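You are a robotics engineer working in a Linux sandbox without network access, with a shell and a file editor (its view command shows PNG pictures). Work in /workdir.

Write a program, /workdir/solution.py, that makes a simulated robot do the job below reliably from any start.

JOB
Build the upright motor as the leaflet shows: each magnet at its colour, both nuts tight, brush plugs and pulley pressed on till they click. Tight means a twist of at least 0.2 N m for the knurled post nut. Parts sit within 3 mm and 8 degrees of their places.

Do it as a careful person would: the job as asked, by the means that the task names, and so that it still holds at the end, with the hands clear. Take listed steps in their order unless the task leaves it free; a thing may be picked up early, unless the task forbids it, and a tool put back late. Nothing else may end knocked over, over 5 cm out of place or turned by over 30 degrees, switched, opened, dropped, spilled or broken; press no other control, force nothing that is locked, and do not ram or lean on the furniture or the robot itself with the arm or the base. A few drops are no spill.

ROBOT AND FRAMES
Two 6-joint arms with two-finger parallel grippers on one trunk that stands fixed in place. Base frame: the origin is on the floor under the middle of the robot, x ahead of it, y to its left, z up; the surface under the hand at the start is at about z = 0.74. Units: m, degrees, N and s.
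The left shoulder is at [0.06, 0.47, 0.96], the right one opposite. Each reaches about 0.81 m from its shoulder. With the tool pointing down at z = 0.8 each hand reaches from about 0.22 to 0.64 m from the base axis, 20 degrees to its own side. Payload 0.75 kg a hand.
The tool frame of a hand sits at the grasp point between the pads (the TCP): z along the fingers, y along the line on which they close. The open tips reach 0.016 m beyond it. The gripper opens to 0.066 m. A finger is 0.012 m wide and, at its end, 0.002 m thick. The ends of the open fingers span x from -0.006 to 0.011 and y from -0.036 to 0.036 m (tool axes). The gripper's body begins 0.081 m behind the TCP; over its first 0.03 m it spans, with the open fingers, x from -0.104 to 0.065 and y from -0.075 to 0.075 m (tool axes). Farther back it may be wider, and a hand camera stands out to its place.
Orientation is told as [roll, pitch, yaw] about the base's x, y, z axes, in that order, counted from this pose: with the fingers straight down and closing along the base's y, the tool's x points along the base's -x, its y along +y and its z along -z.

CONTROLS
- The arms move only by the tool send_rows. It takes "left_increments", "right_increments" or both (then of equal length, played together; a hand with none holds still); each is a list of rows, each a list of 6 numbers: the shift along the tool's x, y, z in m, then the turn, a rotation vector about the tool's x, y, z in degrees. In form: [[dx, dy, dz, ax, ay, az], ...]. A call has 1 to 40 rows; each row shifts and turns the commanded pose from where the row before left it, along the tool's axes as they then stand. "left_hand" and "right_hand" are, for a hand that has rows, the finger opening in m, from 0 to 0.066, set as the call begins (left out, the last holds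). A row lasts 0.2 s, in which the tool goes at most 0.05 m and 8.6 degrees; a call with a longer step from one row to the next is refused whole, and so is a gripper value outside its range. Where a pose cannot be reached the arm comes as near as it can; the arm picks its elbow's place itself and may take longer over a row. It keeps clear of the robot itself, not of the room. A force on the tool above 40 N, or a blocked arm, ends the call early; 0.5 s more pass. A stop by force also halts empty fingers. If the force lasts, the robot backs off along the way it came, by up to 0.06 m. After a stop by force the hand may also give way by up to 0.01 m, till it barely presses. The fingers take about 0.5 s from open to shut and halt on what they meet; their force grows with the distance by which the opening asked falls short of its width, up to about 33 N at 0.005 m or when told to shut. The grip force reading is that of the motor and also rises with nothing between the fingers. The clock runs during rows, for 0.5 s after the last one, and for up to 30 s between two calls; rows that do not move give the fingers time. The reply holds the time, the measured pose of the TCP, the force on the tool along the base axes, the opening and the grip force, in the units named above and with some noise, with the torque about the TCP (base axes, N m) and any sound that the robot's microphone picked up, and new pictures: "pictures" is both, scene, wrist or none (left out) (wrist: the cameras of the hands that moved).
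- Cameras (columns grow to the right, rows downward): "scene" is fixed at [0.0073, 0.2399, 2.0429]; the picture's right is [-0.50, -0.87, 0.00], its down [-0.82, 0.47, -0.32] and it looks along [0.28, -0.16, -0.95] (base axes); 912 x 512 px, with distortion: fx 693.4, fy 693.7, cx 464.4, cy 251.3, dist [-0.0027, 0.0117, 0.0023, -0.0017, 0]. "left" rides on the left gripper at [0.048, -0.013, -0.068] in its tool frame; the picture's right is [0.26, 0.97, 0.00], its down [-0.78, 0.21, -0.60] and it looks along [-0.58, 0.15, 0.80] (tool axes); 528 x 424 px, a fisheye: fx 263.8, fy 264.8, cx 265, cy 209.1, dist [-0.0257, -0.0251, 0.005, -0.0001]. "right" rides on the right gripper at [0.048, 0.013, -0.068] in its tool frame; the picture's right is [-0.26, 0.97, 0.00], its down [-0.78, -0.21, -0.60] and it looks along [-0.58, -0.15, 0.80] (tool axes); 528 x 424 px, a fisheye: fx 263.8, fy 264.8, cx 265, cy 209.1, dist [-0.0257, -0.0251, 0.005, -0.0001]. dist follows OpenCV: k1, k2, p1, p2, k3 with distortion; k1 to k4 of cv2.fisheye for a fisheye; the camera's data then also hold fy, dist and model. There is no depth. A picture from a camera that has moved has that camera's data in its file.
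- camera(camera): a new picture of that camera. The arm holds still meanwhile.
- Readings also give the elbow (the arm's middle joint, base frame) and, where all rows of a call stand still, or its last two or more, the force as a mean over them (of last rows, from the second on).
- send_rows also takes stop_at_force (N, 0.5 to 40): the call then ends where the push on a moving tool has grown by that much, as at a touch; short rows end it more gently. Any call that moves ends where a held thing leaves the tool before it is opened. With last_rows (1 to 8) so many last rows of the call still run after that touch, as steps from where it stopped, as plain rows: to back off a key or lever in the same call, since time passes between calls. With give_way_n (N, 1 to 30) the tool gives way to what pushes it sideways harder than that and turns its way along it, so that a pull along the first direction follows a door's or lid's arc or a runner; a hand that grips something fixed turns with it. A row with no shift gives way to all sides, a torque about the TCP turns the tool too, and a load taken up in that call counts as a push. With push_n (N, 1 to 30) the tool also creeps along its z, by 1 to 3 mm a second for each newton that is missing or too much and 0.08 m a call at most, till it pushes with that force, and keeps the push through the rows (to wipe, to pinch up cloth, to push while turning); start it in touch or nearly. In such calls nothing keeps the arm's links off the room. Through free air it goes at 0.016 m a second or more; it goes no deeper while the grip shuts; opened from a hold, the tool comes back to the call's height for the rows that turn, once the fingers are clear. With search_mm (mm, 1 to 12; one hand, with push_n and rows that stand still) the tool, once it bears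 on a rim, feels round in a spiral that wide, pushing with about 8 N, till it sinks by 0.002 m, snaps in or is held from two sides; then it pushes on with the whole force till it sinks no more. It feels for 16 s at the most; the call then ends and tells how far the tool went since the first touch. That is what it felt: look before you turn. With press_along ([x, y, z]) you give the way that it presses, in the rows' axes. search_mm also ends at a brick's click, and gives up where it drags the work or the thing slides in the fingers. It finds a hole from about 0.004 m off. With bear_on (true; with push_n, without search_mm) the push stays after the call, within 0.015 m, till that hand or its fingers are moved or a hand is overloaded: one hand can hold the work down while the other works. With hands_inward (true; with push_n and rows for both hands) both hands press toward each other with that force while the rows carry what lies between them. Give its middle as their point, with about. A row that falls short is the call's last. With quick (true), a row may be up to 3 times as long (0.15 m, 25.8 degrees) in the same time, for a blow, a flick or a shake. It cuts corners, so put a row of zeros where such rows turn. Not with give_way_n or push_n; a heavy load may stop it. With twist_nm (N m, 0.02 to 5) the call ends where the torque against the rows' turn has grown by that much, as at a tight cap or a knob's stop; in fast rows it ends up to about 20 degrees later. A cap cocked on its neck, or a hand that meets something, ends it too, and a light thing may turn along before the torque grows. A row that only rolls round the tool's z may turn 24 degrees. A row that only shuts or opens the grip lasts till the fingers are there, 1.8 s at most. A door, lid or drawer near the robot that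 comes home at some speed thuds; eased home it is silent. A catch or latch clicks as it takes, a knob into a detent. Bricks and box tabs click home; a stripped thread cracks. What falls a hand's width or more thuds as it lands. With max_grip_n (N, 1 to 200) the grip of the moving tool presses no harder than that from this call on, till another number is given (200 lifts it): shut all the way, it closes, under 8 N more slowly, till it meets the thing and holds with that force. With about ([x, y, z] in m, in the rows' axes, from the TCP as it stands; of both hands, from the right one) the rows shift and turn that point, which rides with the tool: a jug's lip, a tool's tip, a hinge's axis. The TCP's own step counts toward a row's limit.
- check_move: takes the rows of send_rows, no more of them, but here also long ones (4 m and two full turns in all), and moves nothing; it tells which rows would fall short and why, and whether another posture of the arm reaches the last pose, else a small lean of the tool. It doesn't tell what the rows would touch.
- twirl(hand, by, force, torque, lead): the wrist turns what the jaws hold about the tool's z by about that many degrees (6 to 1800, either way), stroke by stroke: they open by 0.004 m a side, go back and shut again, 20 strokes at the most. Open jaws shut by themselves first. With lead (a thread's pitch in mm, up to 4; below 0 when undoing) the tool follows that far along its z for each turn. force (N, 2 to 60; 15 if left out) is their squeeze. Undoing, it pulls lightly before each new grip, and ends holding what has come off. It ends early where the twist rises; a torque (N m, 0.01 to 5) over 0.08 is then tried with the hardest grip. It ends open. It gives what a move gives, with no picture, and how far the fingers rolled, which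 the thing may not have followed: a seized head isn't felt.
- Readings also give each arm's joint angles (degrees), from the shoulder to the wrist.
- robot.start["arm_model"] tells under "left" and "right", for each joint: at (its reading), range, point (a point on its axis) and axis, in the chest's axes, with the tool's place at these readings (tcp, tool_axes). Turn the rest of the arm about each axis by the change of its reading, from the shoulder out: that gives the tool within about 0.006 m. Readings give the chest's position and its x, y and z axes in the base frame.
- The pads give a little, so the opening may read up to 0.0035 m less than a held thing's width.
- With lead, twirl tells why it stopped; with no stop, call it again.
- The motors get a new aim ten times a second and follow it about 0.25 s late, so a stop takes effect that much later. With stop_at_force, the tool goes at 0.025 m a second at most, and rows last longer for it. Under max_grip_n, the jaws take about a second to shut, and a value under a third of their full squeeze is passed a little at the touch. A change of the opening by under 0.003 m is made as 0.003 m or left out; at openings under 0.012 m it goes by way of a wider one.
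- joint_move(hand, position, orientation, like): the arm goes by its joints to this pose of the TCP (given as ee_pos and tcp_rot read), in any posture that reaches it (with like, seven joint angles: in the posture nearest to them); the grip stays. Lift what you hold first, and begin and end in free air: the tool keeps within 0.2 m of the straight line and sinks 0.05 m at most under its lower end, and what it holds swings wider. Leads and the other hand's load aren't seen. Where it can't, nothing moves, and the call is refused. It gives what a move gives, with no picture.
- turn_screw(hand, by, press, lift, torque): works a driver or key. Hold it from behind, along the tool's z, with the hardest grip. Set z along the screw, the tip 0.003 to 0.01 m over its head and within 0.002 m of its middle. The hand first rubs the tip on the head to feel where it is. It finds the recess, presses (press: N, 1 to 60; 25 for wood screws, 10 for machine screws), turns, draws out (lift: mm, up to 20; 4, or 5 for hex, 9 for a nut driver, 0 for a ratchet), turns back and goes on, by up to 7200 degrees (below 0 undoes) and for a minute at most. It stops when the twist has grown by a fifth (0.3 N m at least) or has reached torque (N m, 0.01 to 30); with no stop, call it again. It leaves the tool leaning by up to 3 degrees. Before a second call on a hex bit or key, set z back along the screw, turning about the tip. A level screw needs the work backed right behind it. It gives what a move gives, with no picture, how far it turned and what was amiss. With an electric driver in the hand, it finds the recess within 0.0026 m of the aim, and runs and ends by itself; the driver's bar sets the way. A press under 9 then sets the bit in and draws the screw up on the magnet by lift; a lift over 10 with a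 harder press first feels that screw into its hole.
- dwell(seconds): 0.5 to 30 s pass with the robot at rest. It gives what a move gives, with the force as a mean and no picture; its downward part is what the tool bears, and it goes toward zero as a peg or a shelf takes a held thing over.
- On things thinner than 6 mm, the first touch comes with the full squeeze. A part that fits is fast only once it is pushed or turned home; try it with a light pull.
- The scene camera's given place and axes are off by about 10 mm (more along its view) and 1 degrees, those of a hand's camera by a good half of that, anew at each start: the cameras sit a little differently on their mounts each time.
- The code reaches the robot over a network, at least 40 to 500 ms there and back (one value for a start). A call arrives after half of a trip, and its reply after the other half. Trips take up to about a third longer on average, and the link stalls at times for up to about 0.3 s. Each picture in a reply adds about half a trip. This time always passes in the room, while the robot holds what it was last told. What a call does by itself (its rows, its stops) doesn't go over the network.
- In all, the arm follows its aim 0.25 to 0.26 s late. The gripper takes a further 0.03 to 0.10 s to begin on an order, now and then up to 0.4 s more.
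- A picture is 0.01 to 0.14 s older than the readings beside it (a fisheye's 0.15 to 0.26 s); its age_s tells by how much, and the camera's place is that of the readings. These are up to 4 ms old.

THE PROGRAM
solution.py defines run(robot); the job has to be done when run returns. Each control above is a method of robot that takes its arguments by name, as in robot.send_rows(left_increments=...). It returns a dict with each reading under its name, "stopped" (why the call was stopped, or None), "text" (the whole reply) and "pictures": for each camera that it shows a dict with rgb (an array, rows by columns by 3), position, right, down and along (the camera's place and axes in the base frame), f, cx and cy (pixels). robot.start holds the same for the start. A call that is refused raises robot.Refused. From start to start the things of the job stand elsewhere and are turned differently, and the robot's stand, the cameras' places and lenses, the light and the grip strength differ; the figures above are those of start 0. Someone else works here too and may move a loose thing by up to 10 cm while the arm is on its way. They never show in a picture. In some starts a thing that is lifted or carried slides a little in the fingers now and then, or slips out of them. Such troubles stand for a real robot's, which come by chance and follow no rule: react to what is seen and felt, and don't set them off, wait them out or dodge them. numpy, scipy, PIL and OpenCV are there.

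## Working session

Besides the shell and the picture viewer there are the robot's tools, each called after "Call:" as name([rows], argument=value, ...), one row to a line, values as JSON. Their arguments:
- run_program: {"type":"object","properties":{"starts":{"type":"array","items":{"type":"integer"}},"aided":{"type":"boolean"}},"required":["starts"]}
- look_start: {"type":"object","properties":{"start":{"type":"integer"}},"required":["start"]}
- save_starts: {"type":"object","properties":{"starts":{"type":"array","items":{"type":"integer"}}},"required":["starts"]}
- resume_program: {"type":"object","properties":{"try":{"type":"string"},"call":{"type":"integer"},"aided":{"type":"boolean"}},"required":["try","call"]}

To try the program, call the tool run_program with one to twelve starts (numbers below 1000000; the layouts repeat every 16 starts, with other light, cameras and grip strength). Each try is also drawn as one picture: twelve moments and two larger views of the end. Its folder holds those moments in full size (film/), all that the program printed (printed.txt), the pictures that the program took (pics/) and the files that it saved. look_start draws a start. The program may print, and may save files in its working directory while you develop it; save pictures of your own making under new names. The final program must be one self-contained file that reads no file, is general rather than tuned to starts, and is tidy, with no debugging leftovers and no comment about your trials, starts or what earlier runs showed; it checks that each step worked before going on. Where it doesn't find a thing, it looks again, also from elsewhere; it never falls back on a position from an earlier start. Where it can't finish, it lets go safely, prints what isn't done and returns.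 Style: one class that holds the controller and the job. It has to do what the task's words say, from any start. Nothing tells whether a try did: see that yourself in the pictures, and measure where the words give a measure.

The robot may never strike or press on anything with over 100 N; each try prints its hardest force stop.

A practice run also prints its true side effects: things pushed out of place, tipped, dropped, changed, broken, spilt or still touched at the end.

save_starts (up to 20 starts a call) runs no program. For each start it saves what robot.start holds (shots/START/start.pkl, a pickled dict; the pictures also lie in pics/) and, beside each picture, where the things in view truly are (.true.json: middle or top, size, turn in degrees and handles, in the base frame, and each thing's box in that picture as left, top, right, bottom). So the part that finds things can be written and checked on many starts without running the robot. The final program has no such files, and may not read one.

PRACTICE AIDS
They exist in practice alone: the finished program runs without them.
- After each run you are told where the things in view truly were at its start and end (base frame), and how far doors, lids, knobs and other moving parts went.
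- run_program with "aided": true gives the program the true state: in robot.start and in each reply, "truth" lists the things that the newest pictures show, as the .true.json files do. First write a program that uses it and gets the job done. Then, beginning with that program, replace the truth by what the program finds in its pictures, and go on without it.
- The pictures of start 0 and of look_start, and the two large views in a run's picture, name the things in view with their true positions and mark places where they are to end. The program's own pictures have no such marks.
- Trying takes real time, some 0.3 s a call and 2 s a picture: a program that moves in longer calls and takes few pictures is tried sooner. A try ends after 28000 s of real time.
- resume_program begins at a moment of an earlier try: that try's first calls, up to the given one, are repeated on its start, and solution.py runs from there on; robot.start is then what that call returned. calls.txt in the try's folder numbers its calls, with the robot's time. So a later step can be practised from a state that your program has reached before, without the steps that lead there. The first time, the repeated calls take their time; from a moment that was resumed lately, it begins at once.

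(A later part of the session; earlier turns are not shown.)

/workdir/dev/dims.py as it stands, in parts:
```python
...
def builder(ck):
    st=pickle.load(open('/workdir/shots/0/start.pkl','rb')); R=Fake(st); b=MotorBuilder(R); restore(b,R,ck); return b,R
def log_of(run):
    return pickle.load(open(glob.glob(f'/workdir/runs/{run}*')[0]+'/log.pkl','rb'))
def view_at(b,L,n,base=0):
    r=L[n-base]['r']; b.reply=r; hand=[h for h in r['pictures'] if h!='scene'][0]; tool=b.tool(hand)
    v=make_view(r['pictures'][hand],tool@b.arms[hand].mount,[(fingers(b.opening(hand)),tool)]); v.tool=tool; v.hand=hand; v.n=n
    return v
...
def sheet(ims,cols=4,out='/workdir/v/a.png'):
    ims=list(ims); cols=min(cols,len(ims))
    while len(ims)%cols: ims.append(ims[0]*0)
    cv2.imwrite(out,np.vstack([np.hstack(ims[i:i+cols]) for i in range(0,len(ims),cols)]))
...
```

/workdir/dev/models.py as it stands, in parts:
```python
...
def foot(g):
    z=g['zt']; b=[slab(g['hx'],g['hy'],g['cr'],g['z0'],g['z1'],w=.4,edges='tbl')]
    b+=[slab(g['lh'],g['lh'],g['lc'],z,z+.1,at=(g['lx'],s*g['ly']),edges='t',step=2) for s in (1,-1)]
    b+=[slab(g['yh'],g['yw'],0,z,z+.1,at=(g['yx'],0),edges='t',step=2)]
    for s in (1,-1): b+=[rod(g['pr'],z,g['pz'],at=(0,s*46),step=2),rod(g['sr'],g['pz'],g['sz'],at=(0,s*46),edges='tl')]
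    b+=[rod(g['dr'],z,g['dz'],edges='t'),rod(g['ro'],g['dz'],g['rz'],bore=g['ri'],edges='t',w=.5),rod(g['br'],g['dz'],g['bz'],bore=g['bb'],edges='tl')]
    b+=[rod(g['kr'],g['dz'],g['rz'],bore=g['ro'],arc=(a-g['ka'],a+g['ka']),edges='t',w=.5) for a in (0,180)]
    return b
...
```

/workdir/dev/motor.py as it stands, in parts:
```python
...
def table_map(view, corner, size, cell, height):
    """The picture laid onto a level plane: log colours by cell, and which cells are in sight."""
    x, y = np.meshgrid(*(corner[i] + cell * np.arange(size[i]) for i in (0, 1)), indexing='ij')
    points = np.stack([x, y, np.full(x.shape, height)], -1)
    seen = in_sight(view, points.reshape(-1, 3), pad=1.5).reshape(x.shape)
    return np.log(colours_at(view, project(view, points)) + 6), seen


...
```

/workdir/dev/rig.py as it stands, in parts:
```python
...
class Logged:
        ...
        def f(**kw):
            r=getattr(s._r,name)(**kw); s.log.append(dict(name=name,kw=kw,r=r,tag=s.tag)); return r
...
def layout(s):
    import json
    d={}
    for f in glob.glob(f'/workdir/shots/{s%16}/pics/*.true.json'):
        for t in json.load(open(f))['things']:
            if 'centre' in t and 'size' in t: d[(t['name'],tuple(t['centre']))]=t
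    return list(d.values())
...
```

```bash
cd /workdir; cat src/f_seeing.py src/g_handling.py; cat solution.py
```

```text
    # ---------------------------------------------------------- seeing the parts

    def debug(self, *a): pass

    def survey_views(self, hand):
        """Pictures of this arm's side of the table."""
        views = []
        for x, y in ((120, 60), (-100, 60), (-100, 200), (120, 200)):
            self.swing(hand, self.viewpoint(hand, self.foot[:3, 3] + [x, HANDS[hand] * y, 0], 250))
            views.append(self.look(hand))
        return views

    def refit_resting(self, part, view, doubt):
        """Fits a loose part that lies within so many mm of where it was last seen."""
        others, middle = self.scenery(part), shift(*apply(part.pose, part.kind.skin.mean(0)))
        round_now = part.kind.spins is ALL_ROUND and tilt(part.pose) < 45
        poses = [middle @ turn('z', yaw) @ invert(middle) @ part.pose for yaw in ((0,) if round_now else range(-9, 10, 3))]
        poses = search([view], part.kind.body, poses, lattice((doubt, doubt, 1), (doubt / 10, doubt / 10, 1)), 1.2, others)
        found = best_fit([view], part.kind.body, poses[:3], [2, 2, 0.3, 0.02, 0.02, 0.01 if round_now else 4], others,
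                         frame=middle)
        self.debug('rest', view, part.kind.body, found, to_six(invert(middle) @ found.pose @ invert(part.pose) @ middle))
        if found.support < 0.55:
            part.pose = None
            raise Mishap(f'the {part.name} is not where it was')
        part.pose = found.pose

    def refit_held(self, hand, view):
        """Measures how the part sits between the fingers."""
        part, tool = self.arms[hand].held, self.tool(hand)
        pivot, expected = tool @ shift(*FINGERTIP), tool @ invert(part.grip)
        poses = [pivot @ turn('y', angle) @ invert(pivot) @ expected for angle in range(-12, 13, 2)]
        poses = search([view], part.kind.body, poses, lattice((4, 3, 5), (0.5, 0.5, 0.5)) @ tool[:3, :3].T, 1.0)
        found = best_fit([view], part.kind.body, [expected, *poses[:4]], [1.5, 0.5, 1.5, 1.5, 3, 2],
                         self.scenery(part), frame=pivot)
        self.debug('held', view, part.kind.body, found, to_six(invert(pivot) @ found.pose @ invert(expected) @ pivot))
        if found.support > 0.5:
            part.grip = invert(found.pose) @ tool
        view.obstacles.append((part.kind.body, tool @ invert(part.grip)))

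    def refit_motor(self, view):
        """Measures the foot anew, and takes the fitted parts along with it."""
        others = self.scenery()[1:]
        level = shift(*self.foot[:2, 3], self.table) @ turn('z', heading(self.foot[:2, 0]))
        pose = search([view], FOOT, [level], lattice((4, 4, 1), (0.5, 0.5, 1)), 1.2, others)[0]
        found = fit([view], FOOT, pose, [2, 2, 0.3, 0.05, 0.05, 1], others, prior=level)
        self.debug('foot', view, FOOT, found, to_six(invert(self.foot) @ found.pose))
        if found.support > 0.6 and found.seen > 50:
            for part in self.parts:
                if part.fitted:
                    part.pose = found.pose @ invert(self.foot) @ part.pose
            self.foot = found.pose
        return found

    def refit_shaft(self, view):
        """Measures how the armature leans in its bush."""
        part = self.armature
        seat, others = self.foot @ part.seat, self.scenery(part)
        poses = [seat @ from_six([0, 0, 0, *angles]) for angles in lattice((3, 3, 0), (1, 1, 1))]
        poses = search([view], part.kind.body, poses, lattice((0.5, 0.5, 0.5), (0.5, 0.5, 0.5)), 1.0, others)
        found = best_fit([view], part.kind.body, [part.pose, *poses[:3]], [0.2, 0.2, 0.3, 2, 2, 0.01], others, prior=seat)
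        self.debug('shaft', view, part.kind.body, found, to_six(invert(seat) @ found.pose))
        if found.support > 0.6 and found.seen > 60:
            part.pose = found.pose

    def misfit(self, part, view):
        """How far a part that has been put in lies from its seat."""
        seat, others = part.pose, self.scenery(part)
        shifts = lattice((3, 3, 0), (0.5, 0.5, 1))
        poses = [search([view], part.kind.body, [shift(z=z) @ seat], shifts, 1.0, others)[0] for z in (0, 2.5, 5, 8)]
        found = best_fit([view], part.kind.body, poses, [1, 1, 1, 2, 2, 0.01 if part.kind.spins is ALL_ROUND else 4], others)
        self.debug('placed', view, part.kind.body, found, to_six(invert(seat) @ found.pose))
        return found

    # ---------------------------------------------------------- handling

    def squeeze(self, hand, opening, **options):
        self.send(hand, [], rest=4, opening=opening, **options)

    def carried(self, hand):
        """The true pose of what the hand holds."""
        return self.tool(hand) @ invert(self.arms[hand].held.grip)

    def pick(self, part, plan):
        hand, arm = plan.hand, self.arms[plan.hand]
        part.pose = plan.start
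        rise = apply(part.pose, part.kind.skin)[:, 2].max() - apply(part.pose, part.kind.hold)[2] + 8
        self.make_way_for(hand)
        self.travel(hand, self.reachable(hand, shift(z=rise + 20) @ part.pose @ plan.grip), opening=WIDE_OPEN)
        self.refit_resting(part, self.look(hand), 12)
        goal = part.pose @ plan.grip
        self.glide(hand, shift(z=rise) @ goal, opening=self.free_opening(hand, goal, part))
        self.settle(hand, shift(z=rise) @ goal, 2.0, 5)
        self.refit_resting(part, self.look(hand), 3)
        goal = part.pose @ plan.grip
        goal[2, 3] += max(self.table - 1 - apply(goal, skin_of(fingers(self.opening(hand))))[:, 2].min(), 0)
        self.glide(hand, goal, pace=4)
        self.settle(hand, goal, 1.5, 3)
        self.debug('at grasp', None, None, None, to_six(invert(goal) @ self.tool(hand)))
        self.squeeze(hand, 0, max_grip_n=200)
        self.debug('shut', None, None, None, (self.opening(hand), self.reply[hand + '_finger_force']))
        part.grip, part.pose, arm.held = invert(part.pose) @ self.tool(hand), None, part
        self.glide(hand, shift(z=25) @ self.tool(hand), pace=4)
        self.refit_held(hand, self.look(hand))

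    def over_seat(self, seat, height, on_shaft=False):
        """The true pose of a part on its way down to its seat, at a height over the table."""
        pose = self.foot @ shift(z=height - seat[2, 3]) @ seat
        if on_shaft:
            pose[:2, 3] = apply(self.armature.pose, [0, 0, height - self.armature.seat[2, 3]])[:2]
        return pose

    def align(self, hand, seat, height, on_shaft):
        """Holds the part at a height over its seat and measures both anew."""
        part = self.arms[hand].held
        for _ in range(2):
            self.settle(hand, self.over_seat(seat, height, on_shaft) @ part.grip, tries=5)
            view = self.look(hand)
            self.refit_held(hand, view)
            self.refit_motor(view)
            if on_shaft:
                self.refit_shaft(view)

    def thread(self, hand, mouth, play, lift, tries):
        """Pecks about a mouth, a true point, until the held part's lower end sinks in."""
        arm, part = self.arms[hand], self.arms[hand].held
        point = invert(part.grip)[:3, 3]
        spots = lattice((3.6, 3.6), (0.3, 0.3))
        sight = mouth[:2] - apply(self.tool(hand), arm.mount[:3, 3])[:2]
        belief = np.exp(-0.5 * (length(spots) ** 2 - 0.6 * (spots @ sight / length(sight)) ** 2) / 0.9 ** 2)
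        nearby = length(spots[:, None] - spots) < play
        at = self.carried(hand)[:3, 3] - mouth
        q = joints(arm.shoulder, shift(z=-4.5 - at[2]) @ arm.command)
        for _ in range(tries):
            aim = spots[(nearby @ belief).argmax()]
            q = self.steer(hand, q, point, np.r_[0.7 * (aim - at[:2]), 0])
            self.bounce(hand, q, lift)
            at = self.carried(hand)[:3, 3] - mouth
            self.debug('peck', None, None, None, (mouth[2] - self.table, aim, at, self.reply[hand + '_wrist_force']))
            if at[2] < -2.2:
                excess = at[:2] * max(1 - 0.7 * play / length(at[:2]), 0)
                part.grip = invert(shift(*-excess) @ self.carried(hand)) @ self.tool(hand)
                return True
            belief *= 1 - 0.8 * np.exp(-0.5 * (length(spots - at[:2]) / (0.6 * play)) ** 2)
        return False

    def lower(self, hand, seat, height, on_shaft=False):
        """Lowers the held part toward a height, and tells how far above it the part has stayed."""
        goal = self.over_seat(seat, height, on_shaft)
        self.glide(hand, shift(*goal[:3, 3] - self.carried(hand)[:3, 3]) @ self.tool(hand), pace=3)
        self.debug('lower', None, None, None, (height, self.carried(hand)[:3, 3] - goal[:3, 3], self.reply[hand + '_wrist_force']))
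        return self.carried(hand)[2, 3] - goal[2, 3]

    def enter(self, hand, seat):
        """Brings the held part through all the mouths on the way to its seat."""
        part = self.arms[hand].held
        top, _, on_shaft = part.mouths[0]
        self.travel(hand, self.over_seat(seat, top + 14, on_shaft) @ part.grip)
        self.align(hand, seat, top + 6, on_shaft)
        for height, play, on_shaft in part.mouths:
            lift = 22 if height == top else min(top - height + 1.5, 22)
            for _ in range(4):
                if height < top:
                    self.lower(hand, seat, height + 3, on_shaft)
                if self.thread(hand, self.over_seat(seat, height, on_shaft)[:3, 3], play, lift, 10):
                    break
                self.glide(hand, shift(z=lift - 5) @ self.tool(hand))
                self.refit_held(hand, self.look(hand))
            else:
                raise Mishap(f'the {part.name} does not go in')

    def let_go(self, hand, pose):
        arm = self.arms[hand]
        part, arm.held = arm.held, None
        part.pose = pose
        self.squeeze(hand, self.free_opening(hand, self.tool(hand), part))
        self.glide(hand, self.reachable(hand, shift(z=30) @ self.tool(hand)), pace=5)

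    def set_down(self, hand, pose):
        """Puts the held part on the table."""
        part = self.arms[hand].held
        self.travel(hand, shift(z=22) @ pose @ part.grip)
        self.refit_held(hand, self.look(hand))
        self.settle(hand, shift(z=8) @ pose @ part.grip, 2.0, 3)
        self.glide(hand, shift(z=-2.5) @ pose @ part.grip, pace=2)
        self.let_go(hand, shift(*self.carried(hand)[:2, 3] - pose[:2, 3]) @ pose)

    def loaded(self, hand, q, point, force):
        """Joint aims that make the arm, stopped at the angles q, press with a force at a point on the tool."""
        shoulder = self.arms[hand].shoulder
        levers = [apply(forward(shoulder, q + 0.01 * unit) - forward(shoulder, q), point) / np.radians(10) for unit in np.eye(6)]
        return q + np.degrees(levers @ np.asarray(force, float) / JOINT_STIFFNESS)

    def press(self, hand, point, forces):
        """Presses down ever harder at a point on the tool, and tells whether something clicked."""
        arm = self.arms[hand]
        q, clicked = joints(arm.shoulder, arm.command), False
        for force in forces:
            going = self.send(hand, [forward(arm.shoulder, self.loaded(hand, q, point, [0, 0, -force]))], rest=2)
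            clicked = 'click' in self.reply['text']
            self.debug('press', None, None, None, (force, clicked, apply(invert(self.foot) @ self.tool(hand), point), self.reply[hand + '_wrist_force'], self.reply[hand + '_torque']))
            if clicked or not going:
                break
        self.send(hand, [forward(arm.shoulder, q)])
        return clicked

    def stance_over(self, part, point, opening, leans):
        """The hand and tool pose that most easily bring the fingertips to a true point on a fitted part."""
        cloud, best = self.cloud(part), (np.inf, None, None)
        options = [(hand, shift(*point) @ turn('z', bearing) @ turn('y', -lean) @ POINTING_DOWN @ shift(*-FINGERTIP))
                   for hand in HANDS for bearing in range(0, 360, 15) for lean in leans]
        for cost, hand, tool in sorted(((self.strain(*option), *option) for option in options), key=lambda row: row[0]):
            if cost < best[0]:
                best = min(best, (cost + self.crowding(hand, tool, opening, cloud), hand, tool), key=lambda row: row[0])
        if best[1] is None:
            raise Mishap(f'no arm can reach the {part.name} on the motor')
        return best[1:]

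    def press_home(self, part):
        """Presses on a part with the fingertips until it clicks."""
        top, opening = part.kind.skin[:, 2].max(), 9 * (part.kind is KINDS['pulley'])
        seat = invert(self.foot) @ part.pose
        hand, tool = self.stance_over(part, apply(part.pose, [0, 0, top]), opening, range(0, 31, 5))
        grip = invert(part.pose) @ tool
        self.make_way_for(hand)
        self.travel(hand, shift(z=30) @ tool, opening=40)
        view = self.look(hand)
        self.refit_motor(view)
        found = self.misfit(part, view)
        tool = shift(*found.pose[:3, 3] - part.pose[:3, 3]) @ part.pose @ grip
        self.glide(hand, shift(z=8) @ tool, opening=opening)
        self.settle(hand, shift(z=8) @ tool)
        self.glide(hand, shift(z=-2) @ tool, pace=2)
        clicked = self.press(hand, FINGERTIP, range(5, 41, 5))
        self.glide(hand, self.reachable(hand, shift(z=30) @ tool), pace=5)
        self.squeeze(hand, 40)
        return clicked

    # ---------------------------------------------------------- the nuts

    def roll(self, hand, angle, step, wait=0, opening=None, **options):
        """Turns the wrist alone, after waiting some rows for the fingers."""
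        arm, count = self.arms[hand], int(np.ceil(abs(angle) / step))
        each, start = round(angle / count, 2), self.angles(hand)
        if opening is not None:
            options[hand + '_hand'] = opening / 1000
        self.call('send_rows', **{hand + '_increments': [[0] * 6] * wait + [[0, 0, 0, 0, 0, each]] * count}, **options)
        arm.command = self.reading(hand) if self.reply['stopped'] else arm.command @ turn('z', each * count)
        return not self.reply['stopped']

    def nut_stance(self, hand, nut, roll):
        """Tool pose with the wrist's axis through a nut, as upright as the arm can reach."""
        shoulder, at = self.arms[hand].shoulder, apply(self.foot, [*nut.seat[:2, 3], NUT_GRIP])
        lean = np.degrees(np.arcsin(max(length(at[:2] - shoulder[:2]) - 582, 0) / (WRIST_TO_TCP + 14)))
        return (shift(*at) @ turn('z', heading(at - shoulder)) @ turn('y', -lean) @ POINTING_DOWN @ shift(z=-14)
                @ turn('z', roll))

    def centre_on(self, hand, nut, roll, tolerance=1.3):
        """Opens, turns the wrist back and corrects what the arm has drifted from the nut."""
        arm = self.arms[hand]
        for attempt in range(4):
            off = apply(self.tool(hand), [0, 0, 14]) - apply(self.nut_stance(hand, nut, 0), [0, 0, 14])
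            if attempt and length(off) < tolerance:
                break
            q = self.steer(hand, joints(arm.shoulder, arm.command), [0, 0, 14], -0.7 * off)
            self.send(hand, [forward(arm.shoulder, q)], rest=0, opening=NUT_OPENING)
            self.roll(hand, roll - q[5] if abs(roll - q[5]) > 1 else 1, 23, wait=0 if attempt else 1)
            self.refit_motor(self.look(hand))
        self.debug('centred', None, None, None, (attempt, off))
import sys,traceback; sys.path.insert(0,'/workdir/dev')
from rig import *
from motor import *
def run(robot):
    R=Logged(robot); b=MotorBuilder(R); instrument(b,R)
    def D(*a): b.debug('#',None,None,None,' '.join(str(x) for x in a))
    def tr(*names):
        return [(t['name'][:9],(np.array(t['centre'])*1e3).round(1).tolist(),t['yaw'],t.get('tilt')) for t in b.reply.get('truth',[]) if any(n in t['name'] for n in names) and 'centre' in t and length(np.array(t['centre'][:2])*1e3-b.foot[:2,3])<62]
    def tw(h): return round(float(np.dot(b.reply[h+'_torque'],b.reading(h)[:3,2])),3), round(float(b.angles(h)[5]),1)
    def screw(p):
        h=min(HANDS,key=lambda h:length(p.pose[:2,3]-b.arms[h].shoulder[:2])); arm=b.arms[h]
        b.make_way_for(h); b.travel(h,b.reachable(h,shift(z=25)@b.nut_stance(h,p,0),594),opening=NUT_OPENING); b.refit_motor(b.look(h))
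        b.glide(h,shift(z=2)@b.nut_stance(h,p,0),pace=4); b.settle(h,shift(z=2)@b.nut_stance(h,p,0))
        D('q',b.angles(h))
        for k in range(16):
            b.centre_on(h,p,-140); D('stroke',k,tr('nut','foot')); b.misfit(p,b.look(h))
            z=[t[1][2] for t in tr('nut') if (t[1][1]>b.foot[1,3])==('left' in p.name)]
            go=b.roll(h,280,14,wait=7,opening=0,max_grip_n=7,twist_nm=0.06); D(go,tw(h),b.opening(h),b.reply[h+'_finger_force'],notes(b.reply)[1:])
            if not go and z and z[0]<740+83+6.5+1.2: break
        for k in range(4):
            b.centre_on(h,p,-20); D('tighten',k,tr('nut','foot'))
            b.squeeze(h,0,max_grip_n=200); q=joints(arm.shoulder,arm.command)
            b.send(h,[forward(arm.shoulder,b.loaded(h,q,[0,0,14],[0,0,-12]))],rest=2); D('loaded',b.reply[h+'_wrist_force'],tw(h),apply(invert(b.foot)@b.tool(h),[0,0,14]))
            go=b.roll(h,45,1.5,twist_nm=0.3); D(go,tw(h),b.reply[h+'_wrist_force'],apply(invert(b.foot)@b.tool(h),[0,0,14]),notes(b.reply)[1:])
            q[5]=b.angles(h)[5]; b.send(h,[forward(arm.shoulder,q)],rest=1); D('unloaded',tw(h))
            if not go: break
        b.centre_on(h,p,0); D('done',tr('nut','foot')); b.glide(h,b.reachable(h,shift(z=30)@b.tool(h)),pace=5)
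    try:
        for h in HANDS: b.calibrate_camera(h)
        R.tag='survey'
        for h in HANDS: b.make_way_for(h); b.calibrate_arm(h); b.survey_views(h)
        R.tag=''
        T=all_truth(R); fill(b,T,b.foot@invert(true_pose([t for t in T if 'foot' in t['name']][0])))
        checkpoint(b,R,'cal')
        for p in b.parts[:11]:
          try:
            D(p.name,'------')
            for _ in range(4):
                pl=b.route(p); h=pl.hand; b.pick(p,pl)
                if pl.seat is not None: break
                b.set_down(h,pl.end)
            seat=pl.seat; b.enter(h,seat)
            shaft=p.name in('collar','pulley')
            b.lower(h,seat,86 if 'nut' in p.name else seat[2,3]-3,shaft)
            clicked=True
            if p.name in('left plug','pulley'): clicked=b.press(h,invert(p.grip)[:3,3]+p.grip[2,:3]*p.kind.hold[2],range(5,26,5))
            b.let_go(h,b.foot@seat); p.fitted=True; v=b.look(h); b.refit_motor(v); b.misfit(p,v); D(tr(p.name.split()[-1]))
            if p.name in('armature','collar'): b.refit_shaft(v)
            checkpoint(b,R,p.name)
            if 'nut' in p.name: screw(p); checkpoint(b,R,p.name+' tight')
            if p.name=='right plug' or not clicked: D('tips',b.press_home(p)); v=b.look(h); D(tr(p.name.split()[-1],'foot'))
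          except Mishap as e:
            print(p.name,'MISHAP',e); D('MISHAP',e)
            for h in HANDS:
                if b.arms[h].held: b.let_go(h,None)
        for h in HANDS: b.park(h)
    except Exception: print(traceback.format_exc()[-500:])
    finally: R.save()
```

```bash
cd /workdir; cat dev/rig.py dev/dims.py dev/fake.py show py; cat /tmp/l.py /tmp/plans.py; ls runs shots | head -100
```

```text
"""dev harness: logs calls, checkpoints the builder"""
import pickle, numpy as np, time, os, cv2, glob
cv2.setNumThreads(1)
np.set_printoptions(precision=2, suppress=True, linewidth=200)
class Logged:
    def __init__(s, robot):
        s._r=robot; s.start=robot.start; s.Refused=robot.Refused; s.log=[dict(name='start',kw={},r=robot.start,tag='')]; s.tag=''
    def __getattr__(s,name):
        def f(**kw):
            r=getattr(s._r,name)(**kw); s.log.append(dict(name=name,kw=kw,r=r,tag=s.tag)); return r
        return f
    def save(s): pickle.dump(s.log,open('log.pkl','wb'))
def truth(r,name): return [t for t in r.get('truth',[]) if name in t['name']]
def true_pose(t):
    """pose of a part (my frames) from a truth entry"""
    import motor as m
    c=np.array(t['centre'])*1e3; n=t['name']; yaw=t['yaw']; h=t['size'][2]*1e3
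    if 'foot' in n or 'block' in n: yaw+=90
    if 'plug' in n and t['tilt']>45: return m.shift(*c)@m.turn('z',yaw)@m.turn('y',-90)@m.shift(z=-15.5)
    M=m.shift(*c)@m.turn('z',yaw)@m.shift(z=-h/2)
    return M@m.shift(-19.5) if 'magnet' in n else M
def layout(s):
    import json
    d={}
    for f in glob.glob(f'/workdir/shots/{s%16}/pics/*.true.json'):
        for t in json.load(open(f))['things']:
            if 'centre' in t and 'size' in t: d[(t['name'],tuple(t['centre']))]=t
    return list(d.values())
def fill(b,things,correct=np.eye(4)):
    for p in b.parts:
        key={'ring':'yoke ring','left nut':'nut','right nut':'nut','left plug':'brush plug','right plug':'brush plug','block':'parts block'}.get(p.name,p.name)
        T=sorted([t for t in things if key in t['name']],key=lambda t:-t['centre'][1])
        if T: p.pose=correct@true_pose(T[-1] if 'right' in p.name else T[0])
    from scipy.spatial import Delaunay
    b.area=Delaunay([p.pose[:2,3] for p in b.parts if p.pose is not None])
def overlay(view,body,pose,others=(),out=420,half=None):
    import motor as m
    _,uv,_,_=m.visible_edges(view,body,pose,others)
    if not len(uv): uv=np.array([[264.,212]]); half=200
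    c=(uv.min(0)+uv.max(0))/2; half=half or (uv.max(0)-uv.min(0)).max()/2+14; s=out/2/half
    im=cv2.warpAffine(view.lens['rgb'][:,:,::-1],np.array([[-s,0,out/2+s*c[0]],[0,-s,out/2+s*c[1]]]),(out,out),flags=cv2.INTER_CUBIC)
    im=(255*(im/255.)**.75).astype(np.uint8)
    for u in uv: cv2.circle(im,tuple(int(v) for v in (out/2-(u-c)*s)*4),3,(0,255,0),-1,cv2.LINE_8,2)
    return im
def instrument(b,R,folder='dbg'):
    os.makedirs(folder,exist_ok=True); out=open('debug.txt','a')
    def debug(tag,view,body,found,info=None):
        n=len(R.log)-1+R.base; line=f"{n} {tag} "+(f"sup {found.support:.2f} n {found.seen:.0f} " if found is not None else '')+(' '.join(str(x if isinstance(x,(str,list,bool)) else np.round(x,2)) for x in info) if isinstance(info,tuple) else str(info))
        out.write(line+'\n'); out.flush()
        if view is not None:
            im=overlay(view,body,found.pose); cv2.putText(im,f'{n} {tag} {found.support:.2f}',(4,14),0,.5,(0,0,255),1); cv2.imwrite(f"{folder}/{n:04d}_{tag.replace(' ','_')}.png",im)
    b.debug=debug
def checkpoint(b,R,name):
    d={k:v for k,v in b.__dict__.items() if k not in('robot','debug','reply')}
    import copy,motor as m
    kinds={id(v):k for k,v in m.KINDS.items()}
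    class P(pickle.Pickler):
        def persistent_id(s,o): return kinds.get(id(o))
    with open(f'ck_{name}.pkl','wb') as f: P(f).dump((d,len(R.log)-1+R.base))
    open('debug.txt','a').write(f'checkpoint {name} call {len(R.log)-1+R.base}\n')
def restore(b,R,path):
    import motor as m
    class U(pickle.Unpickler):
        def persistent_load(s,k): return m.KINDS[k]
    d,R.base=U(open(path,'rb')).load(); b.__dict__.update(d); b.robot=R; b.reply=R.start
Logged.base=0

def notes(r): return [l for l in r['text'].split('\n') if not l.startswith(('left_','right_','chest','left joints','right joints'))]
def all_truth(R):
    d={}
    for l in R.log:
        for t in l['r'].get('truth',[]):
            if 'centre' in t and 'size' in t: d.setdefault((t['name'],tuple(np.round(t['centre'],2))),t)
    return list(d.values())
"""offline: rebuild views from a run's log, fit model dimensions"""
from rig import *
from motor import *
class Fake:
    def __init__(s,start): s.start=start
def builder(ck):
    st=pickle.load(open('/workdir/shots/0/start.pkl','rb')); R=Fake(st); b=MotorBuilder(R); restore(b,R,ck); return b,R
def log_of(run):
    return pickle.load(open(glob.glob(f'/workdir/runs/{run}*')[0]+'/log.pkl','rb'))
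def view_at(b,L,n,base=0):
    r=L[n-base]['r']; b.reply=r; hand=[h for h in r['pictures'] if h!='scene'][0]; tool=b.tool(hand)
    v=make_view(r['pictures'][hand],tool@b.arms[hand].mount,[(fingers(b.opening(hand)),tool)]); v.tool=tool; v.hand=hand; v.n=n
    return v
def dimfit(model,g,free,items,reaches=(5,4,3,2,2),sig=2.,pose_sd=(10,10,10,5,5,.01)):
    """items: [view, pose, others, group]; poses in a group move together (in the body frame)"""
    g0=dict(g); groups=sorted({it[3] for it in items}); nf=len(free)
    for reach in reaches:
        A=[];D=[];W=[]
        for v,M,others,grp in items:
            eye=apply(invert(M),v.camera[:3,3]); body=model(g); E=outline(body,eye)
            ok=~hidden(body,E[:,:3],eye)&in_sight(v,apply(M,E[:,:3]),others); i=np.flatnonzero(ok)
            P=apply(M,E[i,:3]); uv=project(v,P); al=(project(v,P+.05*E[i,3:6]@M[:3,:3].T)-uv)/.05; sc=length(al)+1e-9; n=al[:,::-1]*[1,-1]/sc[:,None]
            d,st=nearest_edges(v,uv,n,reach); J=np.zeros((len(i),nf+6*len(groups)))
            for a,key in enumerate(free):
                for e in (.002,-.002):
                    E2=outline(model({**g,key:g[key]+e}),eye)
                    if len(E2)==len(E): J[:,a]=((project(v,apply(M,E2[i,:3]))-uv)*n).sum(1)/e; break
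            k=nf+6*groups.index(grp)
            J[:,k:k+6]=np.stack([((project(v,apply(M@from_six(e),E[i,:3]))-uv)*n).sum(1)/1e-3 for e in np.eye(6)*1e-3],1)
            A.append(J);D.append(d);W.append(np.minimum(st,20)/20*E[i,6]*np.minimum(1,sc/1.5))
        A=np.vstack(A);d=np.concatenate(D);w0=np.concatenate(W);x=np.zeros(A.shape[1])
        pr=np.r_[np.full(nf,1/sig**2),np.tile(1/np.square(pose_sd),len(groups))]; b0=np.r_[[g0[k]-g[k] for k in free],np.zeros(6*len(groups))]
        for c in (reach,reach/2,reach/3,reach/4):
            w=w0/(1+((d-A@x)/c)**2); H=A.T@(A*w[:,None])+np.diag(pr); x=np.linalg.solve(H,A.T@(w*d)+pr*b0)
        for a,key in enumerate(free): g[key]+=x[a]
        for it in items: k=nf+6*groups.index(it[3]); it[1]=it[1]@from_six(x[k:k+6])
    sd=np.sqrt(np.diag(np.linalg.inv(H)))[:nf]*.5
    print('med res',np.median(np.abs(d-A@x)[w0>0]).round(3),{k:f'{g[k]:.2f}±{s:.2f}' for k,s in zip(free,sd)})
def sheet(ims,cols=4,out='/workdir/v/a.png'):
    ims=list(ims); cols=min(cols,len(ims))
    while len(ims)%cols: ims.append(ims[0]*0)
    cv2.imwrite(out,np.vstack([np.hstack(ims[i:i+cols]) for i in range(0,len(ims),cols)]))
def crop(view,centre,half,out=500,gamma=.75):
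    c=project(view,np.array(centre,float)); s=out/2/half
    im=cv2.warpAffine(view.lens['rgb'][:,:,::-1],np.array([[-s,0,out/2+s*c[0]],[0,-s,out/2+s*c[1]]]),(out,out),flags=cv2.INTER_CUBIC)
    return (255*(im/255.)**gamma).astype(np.uint8)
"""kinematic stand-in for the robot, to catch Python errors: ./py dev/fake.py START"""
from rig import *
import motor as m, sys, runpy, tempfile
class Ideal:
    class Refused(Exception): pass
    def __init__(s,n):
        s.start=pickle.load(open(f'/workdir/shots/{n}/start.pkl','rb')); s.start['truth']=layout(n); s.b=m.MotorBuilder(s); s.pose={h:s.b.reading(h) for h in m.HANDS}; s.w={h:.066 for h in m.HANDS}; s.t=0; s.n=0; s.twists=0
    def send_rows(s,**k):
        r=dict(s.start); r['stopped']=None; r['text']='x'; s.n+=1
        for h in m.HANDS:
            rows=k.get(h+'_increments')
            if rows is not None:
                assert 1<=len(rows)<=40,len(rows); s.t+=.2*len(rows)+.8
                for row in rows:
                    row=np.array(row,float); assert m.length(row[:3])<=.05 and (m.length(row[3:])<=8.6 or (not row[:5].any() and abs(row[5])<=24)),row
                    s.pose[h]=s.pose[h]@m.from_six(row*[1e3,1e3,1e3,1,1,1])
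                    if m.length(m.apply(s.pose[h],[0,0,-m.WRIST_TO_TCP])-s.b.arms[h].shoulder)>602: print('REACH',s.n)
            if h+'_hand' in k: assert 0<=k[h+'_hand']<=.066; s.w[h]=k[h+'_hand'] or .058
            r[h+'_ee_pos']=s.pose[h][:3,3]/1e3; r[h+'_tcp_rot']=m.Rotation.from_matrix((s.pose[h]@m.POINTING_DOWN)[:3,:3]).as_euler('xyz',degrees=True); r[h+'_gripper_width']=s.w[h]
        if 'twist_nm' in k:
            s.twists+=1
            if s.twists%3==0: r['stopped']='twist'
        return r
if __name__=='__main__':
    n=int(sys.argv[1]); R=Ideal(n); foot=true_pose([t for t in layout(n) if 'foot' in t['name']][0])
    ok=lambda pose:m.Record(pose=pose,support=.9,seen=200.)
    m.fit=lambda views,body,pose,*a,**k:ok(pose); m.search=lambda views,body,poses,*a,**k:[poses[len(poses)//2]]; m.spot_foot=lambda *a:ok(foot)
    m.locate_camera=lambda picture,nominal,opening:ok(nominal)
    os.chdir(tempfile.mkdtemp()); Logged.save=lambda s:None; import rig; rig.overlay=lambda *a,**k:np.zeros((8,8,3),np.uint8)
    runpy.run_path('/workdir/solution.py')['run'](R); print('calls',R.n,'time',round(R.t),os.getcwd())
#!/usr/bin/env python3
"""show RUN pattern... : montage of dbg pictures into v/a.png"""
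import sys,glob,cv2,numpy as np
run=glob.glob(f'/workdir/runs/{sys.argv[1]}*')[0]; fs=[f for p in sys.argv[2:] for f in sorted(glob.glob(f'{run}/dbg/*{p}*'))] if not sys.argv[2].startswith('p:') else [f for p in sys.argv[2:] for f in sorted(glob.glob(f'{run}/pics/{p[2:]}*.png'))]
ims=[cv2.imread(f) if '/dbg/' in f else cv2.rotate(cv2.imread(f),cv2.ROTATE_180) for f in fs[:12]]; c=min(len(ims),4 if ims[0].shape[1]<500 else 3)
while len(ims)%c: ims.append(ims[0]*0)
cv2.imwrite('/workdir/v/a.png',np.vstack([np.hstack(ims[i:i+c]) for i in range(0,len(ims),c)]))
#!/bin/bash
export PYTHONPATH=$PYTHONPATH:/workdir/dev
export OMP_NUM_THREADS=1 OPENBLAS_NUM_THREADS=1
exec python3 "$@"
from dims import *
def plug(g): return [prism(g['tr'],g['z0'],g['z0']+.01,edges='top',step=.5),prism(g['pr'],2,g['h0'],edges='sides',step=1),prism(g['hr'],g['h0'],g['h1'],step=1),prism(g['cr'],g['h1'],31,edges='top',step=1)]
def pulley(g): return [prism(g['r'],g['a'],g['b'],step=1.2,edges='bottom sides'),prism(11,g['b'],g['c'],edges=''),prism(g['r'],g['c'],g['d'],edges='bottom sides',step=1.2),prism(g['r2'],g['d'],12,bore=g['bore'],edges='top',step=1.2)]
def collar(g): return [prism(g['r'],g['a'],g['b'],bore=g['bore'],step=1)]
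def nut(g): return [prism(6,0,g['a'],edges=''),prism(g['r'],g['a'],g['b'],bore=g['bore'],step=1)]
items={k:[] for k in ('plug','pulley','collar','nut')}
for run in ('026_start0','026_start6'):
    L=log_of(run); b,R=builder(f'/workdir/runs/{run}/ck_cal.pkl'); cur=None
    for l in open(f'runs/{run}/debug.txt'):
        if '------' in l: cur=[p for p in b.parts if p.name==l.split('# ')[1].replace(' ------\n','')][0]
        if ' rest ' in l and cur.name.split()[-1] in items:
            v=view_at(b,L,int(l.split()[0])); P=cur.pose.copy(); P[2,3]=b.table+(6.5 if 'plug' in cur.name else 0)
            P=search([v],cur.kind.body,[P],lattice((4,4,0),(.4,.4,1)),1.0)[0]; items[cur.name.split()[-1]].append([v,P,(),len(items[cur.name.split()[-1]])])
ims=[]
for k,model,g,sd in (('plug',plug,dict(tr=1.2,z0=0,pr=2.4,h0=17,hr=6.5,h1=30,cr=3.4),(.15,5,5,3,.05,.01)),('pulley',pulley,dict(r=14,a=.5,b=2.5,c=9,d=11.3,r2=13.5,bore=2.5),(5,5,.15,.05,.05,.01)),('collar',collar,dict(r=7.5,a=0,b=8,bore=3.6),(5,5,.15,.05,.05,.01)),('nut',nut,dict(r=12.3,a=3,b=13,bore=3.2),(5,5,.15,.05,.05,.01))):
    dimfit(model,g,[x for x in g if x not in('b','a') or k=='nut' and x=='a' or k in('pulley','collar') and x=='a'],items[k],reaches=(4,3,2,2,2),sig=1.,pose_sd=sd)
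    ims+=[overlay(v,model(g),P,out=330) for v,P,_,_ in items[k][1::2][:4 if k=='plug' else 2]]
sheet(ims,5)
from dims import *
import sys
for s in map(int,sys.argv[1:]):
    R=Fake(pickle.load(open(f'/workdir/shots/{s}/start.pkl','rb'))); b=MotorBuilder(R); T=layout(s)
    b.foot=true_pose([t for t in T if 'foot' in t['name']][0]); fill(b,T); out=[]; t0=time.time(); last=[]
    b.debug=lambda *a: last.append(sum(c for _,c in a[4][1])+5*(len(a[4][1])/2-1))
    for p in b.parts[:11]:
        if p.pose is None: out.append('?'); continue
        txt=''
        for k in range(4):
            try: pl=b.route(p)
            except Mishap: txt+='FAIL'; break
            t=pl.start@pl.grip; sk=abs(np.degrees(np.arcsin(t[2,1])))
            txt+=f"{pl.hand[0]}{tilt(t@POINTING_DOWN):.0f}"+(f"s{sk:.0f}" if sk>1 else '')+f"/{last[-1]:.0f}"+('' if pl.seat is not None else '>')
            if pl.seat is not None: break
            p.pose=pl.end
        out.append(txt); p.pose=b.foot@p.seat
    print(s,' '.join(out),f'{time.time()-t0:.0f}s',flush=True)
runs:
002_start1
003_start0
004_start0
005_start0
006_start0
006_start22
006_start7
007_start0
008_start0
009_start1
009_start11
009_start13
009_start14
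009_start4
009_start7
010_start1
011_start0
012_start0
013_start0
014_start0
015_start0
016_start0
017_start0
018_start0
019_start0
020_start0
021_start0
022_start0
023_start0
024_start0
025_start0
025_start6
026_start0
026_start6

shots:
0
1
10
11
12
13
14
15
2
3
4
5
6
7
8
9
```

View /workdir/start0/pics/000_scene.png

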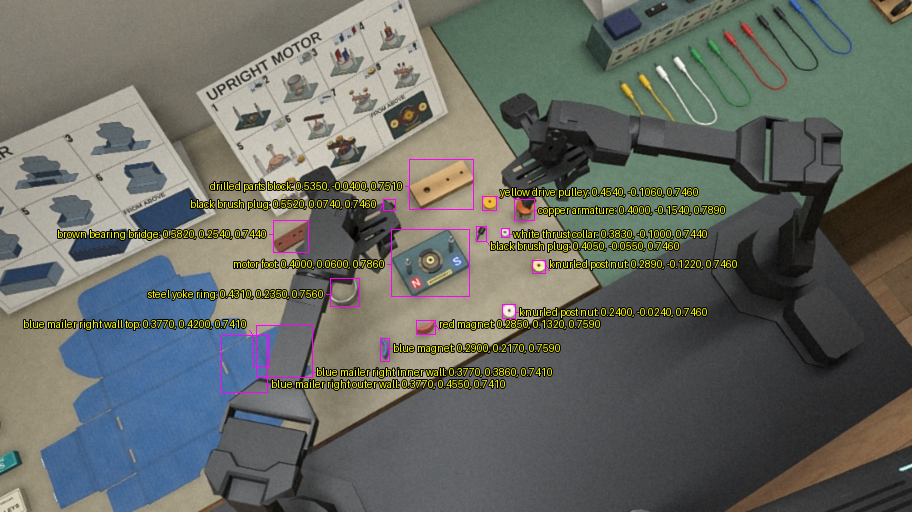

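```bash
cd /workdir
sed -i "s/dict(tr=1.2,/dict(tr=1.3,/; s/\[x for x in g if x not in('b','a')/[x for x in g if x not in('b','a','tr')/" /tmp/l.py; ./py /tmp/l.py
```

```text
med res 0.285 {'z0': '-0.47±0.06', 'pr': '2.56±0.02', 'h0': '17.29±0.05', 'hr': '6.38±0.02', 'h1': '30.30±0.04', 'cr': '3.16±0.04'}
med res 0.24 {'r': '14.12±0.02', 'a': '0.49±0.08', 'c': '10.91±0.06', 'd': '11.30±0.50', 'r2': '13.46±0.02', 'bore': '2.72±0.03'}
med res 0.318 {'r': '7.33±0.02', 'a': '-0.33±0.10', 'bore': '3.53±0.03'}
med res 0.218 {'r': '12.04±0.01', 'a': '3.28±0.09', 'bore': '3.13±0.02'}
```

View /workdir/v/a.png

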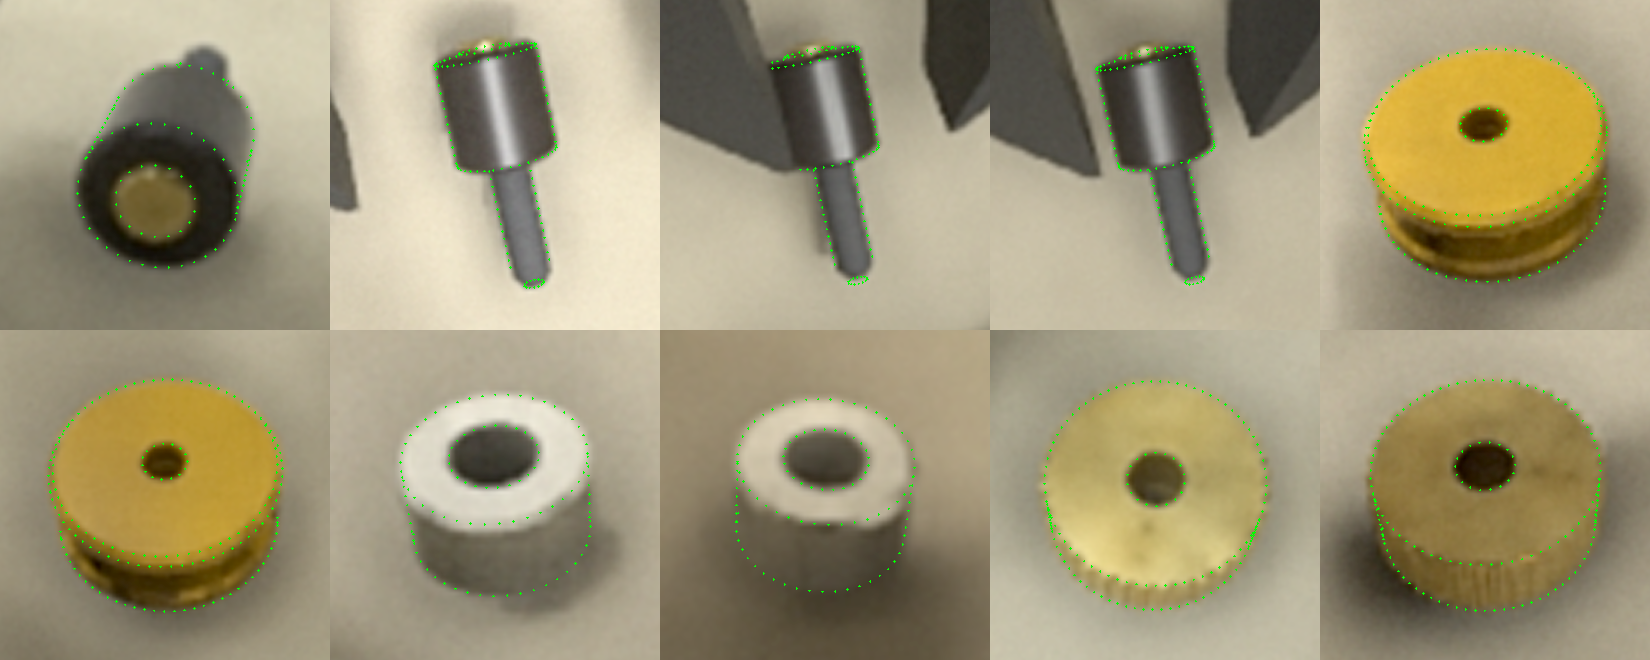

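```bash
cd /workdir; cat > /tmp/s1.py <<'E'
from dims import *
run=sys.argv[1] if (sys:=__import__('sys')) else 0
L=log_of(run); b,R=builder(f'/workdir/runs/{run}/ck_cal.pkl')
V=[view_at(b,L,n) for n,l in enumerate(L) if l['tag']=='survey' and l['r'].get('pictures')]
print(len(V))
ims=[]
for v in V:
    im,seen=table_map(v,b.foot[:2,3]-[260,380],(260,380),2,b.table+5)
    im=(np.exp(im)-6).clip(0,255).astype(np.uint8)[::-1,::-1,::-1]*seen[::-1,::-1,None]
    ims.append(np.ascontiguousarray(im))
sheet([ims[i] for i in (0,1,3,5,6,7,8,9,14,15,16,17)],4)
E
./py /tmp/s1.py 026_start0
```

```text
18
```

View /workdir/v/a.png

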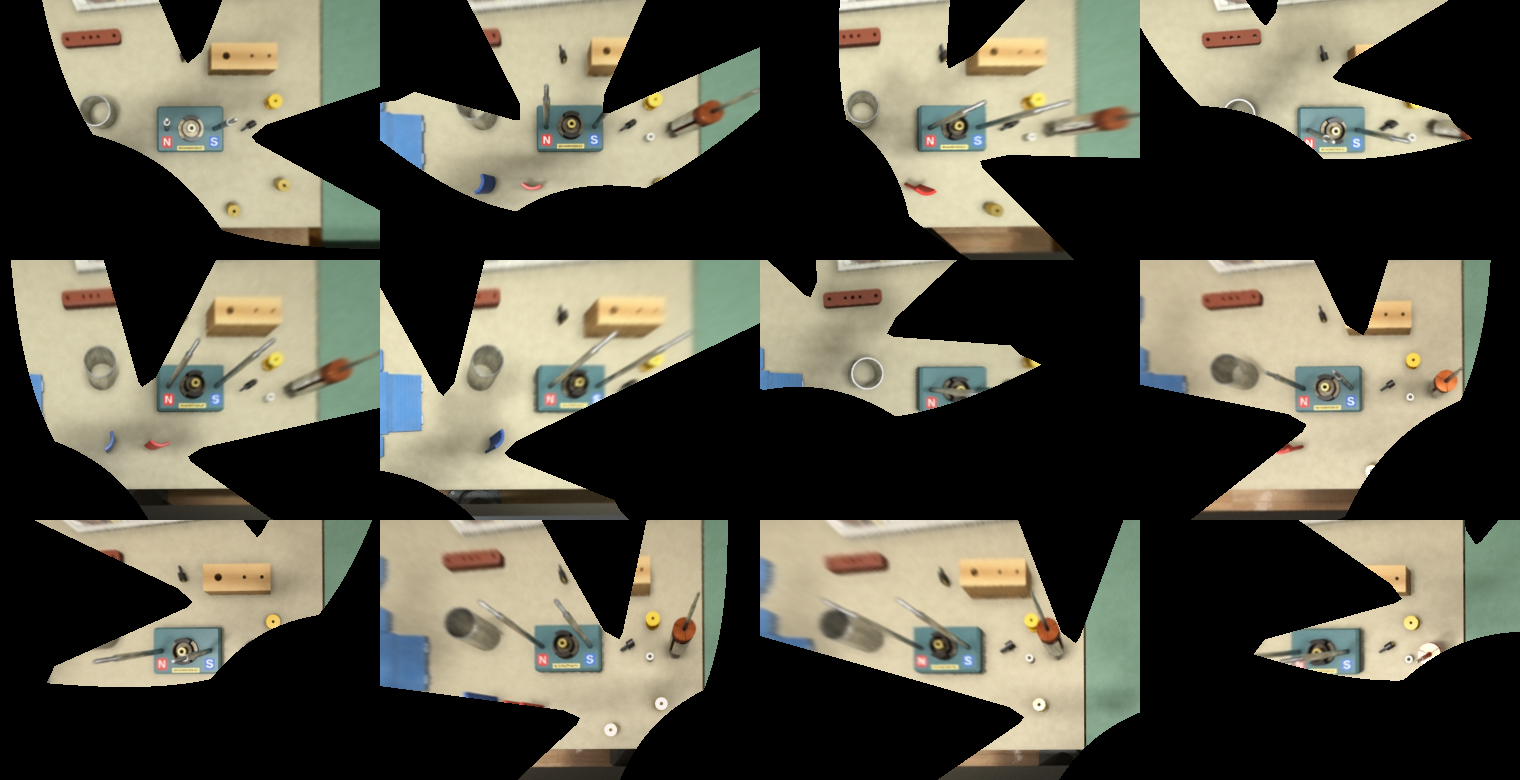

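```bash
cd /workdir; cat > /tmp/s2.py <<'E'
from dims import *
im=np.full((700,1500,3),255,np.uint8)
cols={'ring':(128,128,128),'red':(0,0,255),'blue m':(255,0,0),'armature':(0,100,200),'collar':(200,0,200),'bridge':(0,50,100),'nut':(0,180,180),'plug':(0,0,0),'pulley':(0,220,255),'parts block':(0,200,0),'foot':(200,200,0)}
A=[]
for s in range(16):
    T=layout(s); f=np.array([t for t in T if 'foot' in t['name']][0]['centre'])*1e3
    for t in T:
        for k,c in cols.items():
            if k in t['name'] and 'mailer' not in t['name']:
                p=np.array(t['centre'])*1e3
                cv2.circle(im,(int(375-p[1]*.8),int(700-p[0])),4,c,-1); cv2.circle(im,(int(1125-(p[1]-f[1])),int(350-(p[0]-f[0]))),4,c,-1); A.append([*p[:2],*(p-f)[:2]])
print(np.min(A,0),np.max(A,0)); cv2.imwrite('v/a.png',im)
print(set(t['name'] for s in range(16) for t in layout(s)))
print([t for t in layout(0) if any(k in t['name'] for k in('nut','pulley','collar','leaflet','magnet'))])
E
./py /tmp/s2.py
```

```text
[ 240. -315. -160. -234.] [662. 388. 211. 281.]
{'blue magnet', 'motor foot', 'copper armature', 'red magnet', 'black brush plug', 'leaflet', 'yellow drive pulley', 'drilled parts block', 'steel yoke ring', 'knurled post nut', 'white thrust collar', 'brown bearing bridge'}
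[{'name': 'red magnet', 'centre': [0.285, 0.132, 0.759], 'size': [0.012, 0.037, 0.039], 'yaw': 174.0, 'tilt': 0, 'foot_top_z': [0.74, 0.779], 'box': [210, 14, 246, 33]}, {'name': 'blue magnet', 'centre': [0.29, 0.217, 0.759], 'size': [0.012, 0.037, 0.039], 'yaw': -110.0, 'tilt': 0, 'foot_top_z': [0.74, 0.779], 'box': [287, 30, 313, 56]}, {'name': 'white thrust collar', 'centre': [0.383, -0.1, 0.744], 'size': [0.015, 0.015, 0.008], 'yaw': -161.0, 'tilt': 0, 'foot_top_z': [0.74, 0.748], 'box': [69, 72, 82, 86]}, {'name': 'knurled post nut', 'centre': [0.24, -0.024, 0.746], 'size': [0.025, 0.025, 0.013], 'yaw': -50.0, 'tilt': 0, 'foot_top_z': [0.74, 0.753], 'box': [117, -24, 147, 1]}, {'name': 'knurled post nut', 'centre': [0.289, -0.122, 0.746], 'size': [0.025, 0.025, 0.013], 'yaw': 43.0, 'tilt': 0, 'foot_top_z': [0.74, 0.753], 'box': [62, 10, 88, 38]}, {'name': 'yellow drive pulley', 'centre': [0.454, -0.106, 0.746], 'size': [0.028, 0.028, 0.012], 'yaw': -49.0, 'tilt': 0, 'foot_top_z': [0.74, 0.752], 'box': [61, 109, 80, 132]}]
```

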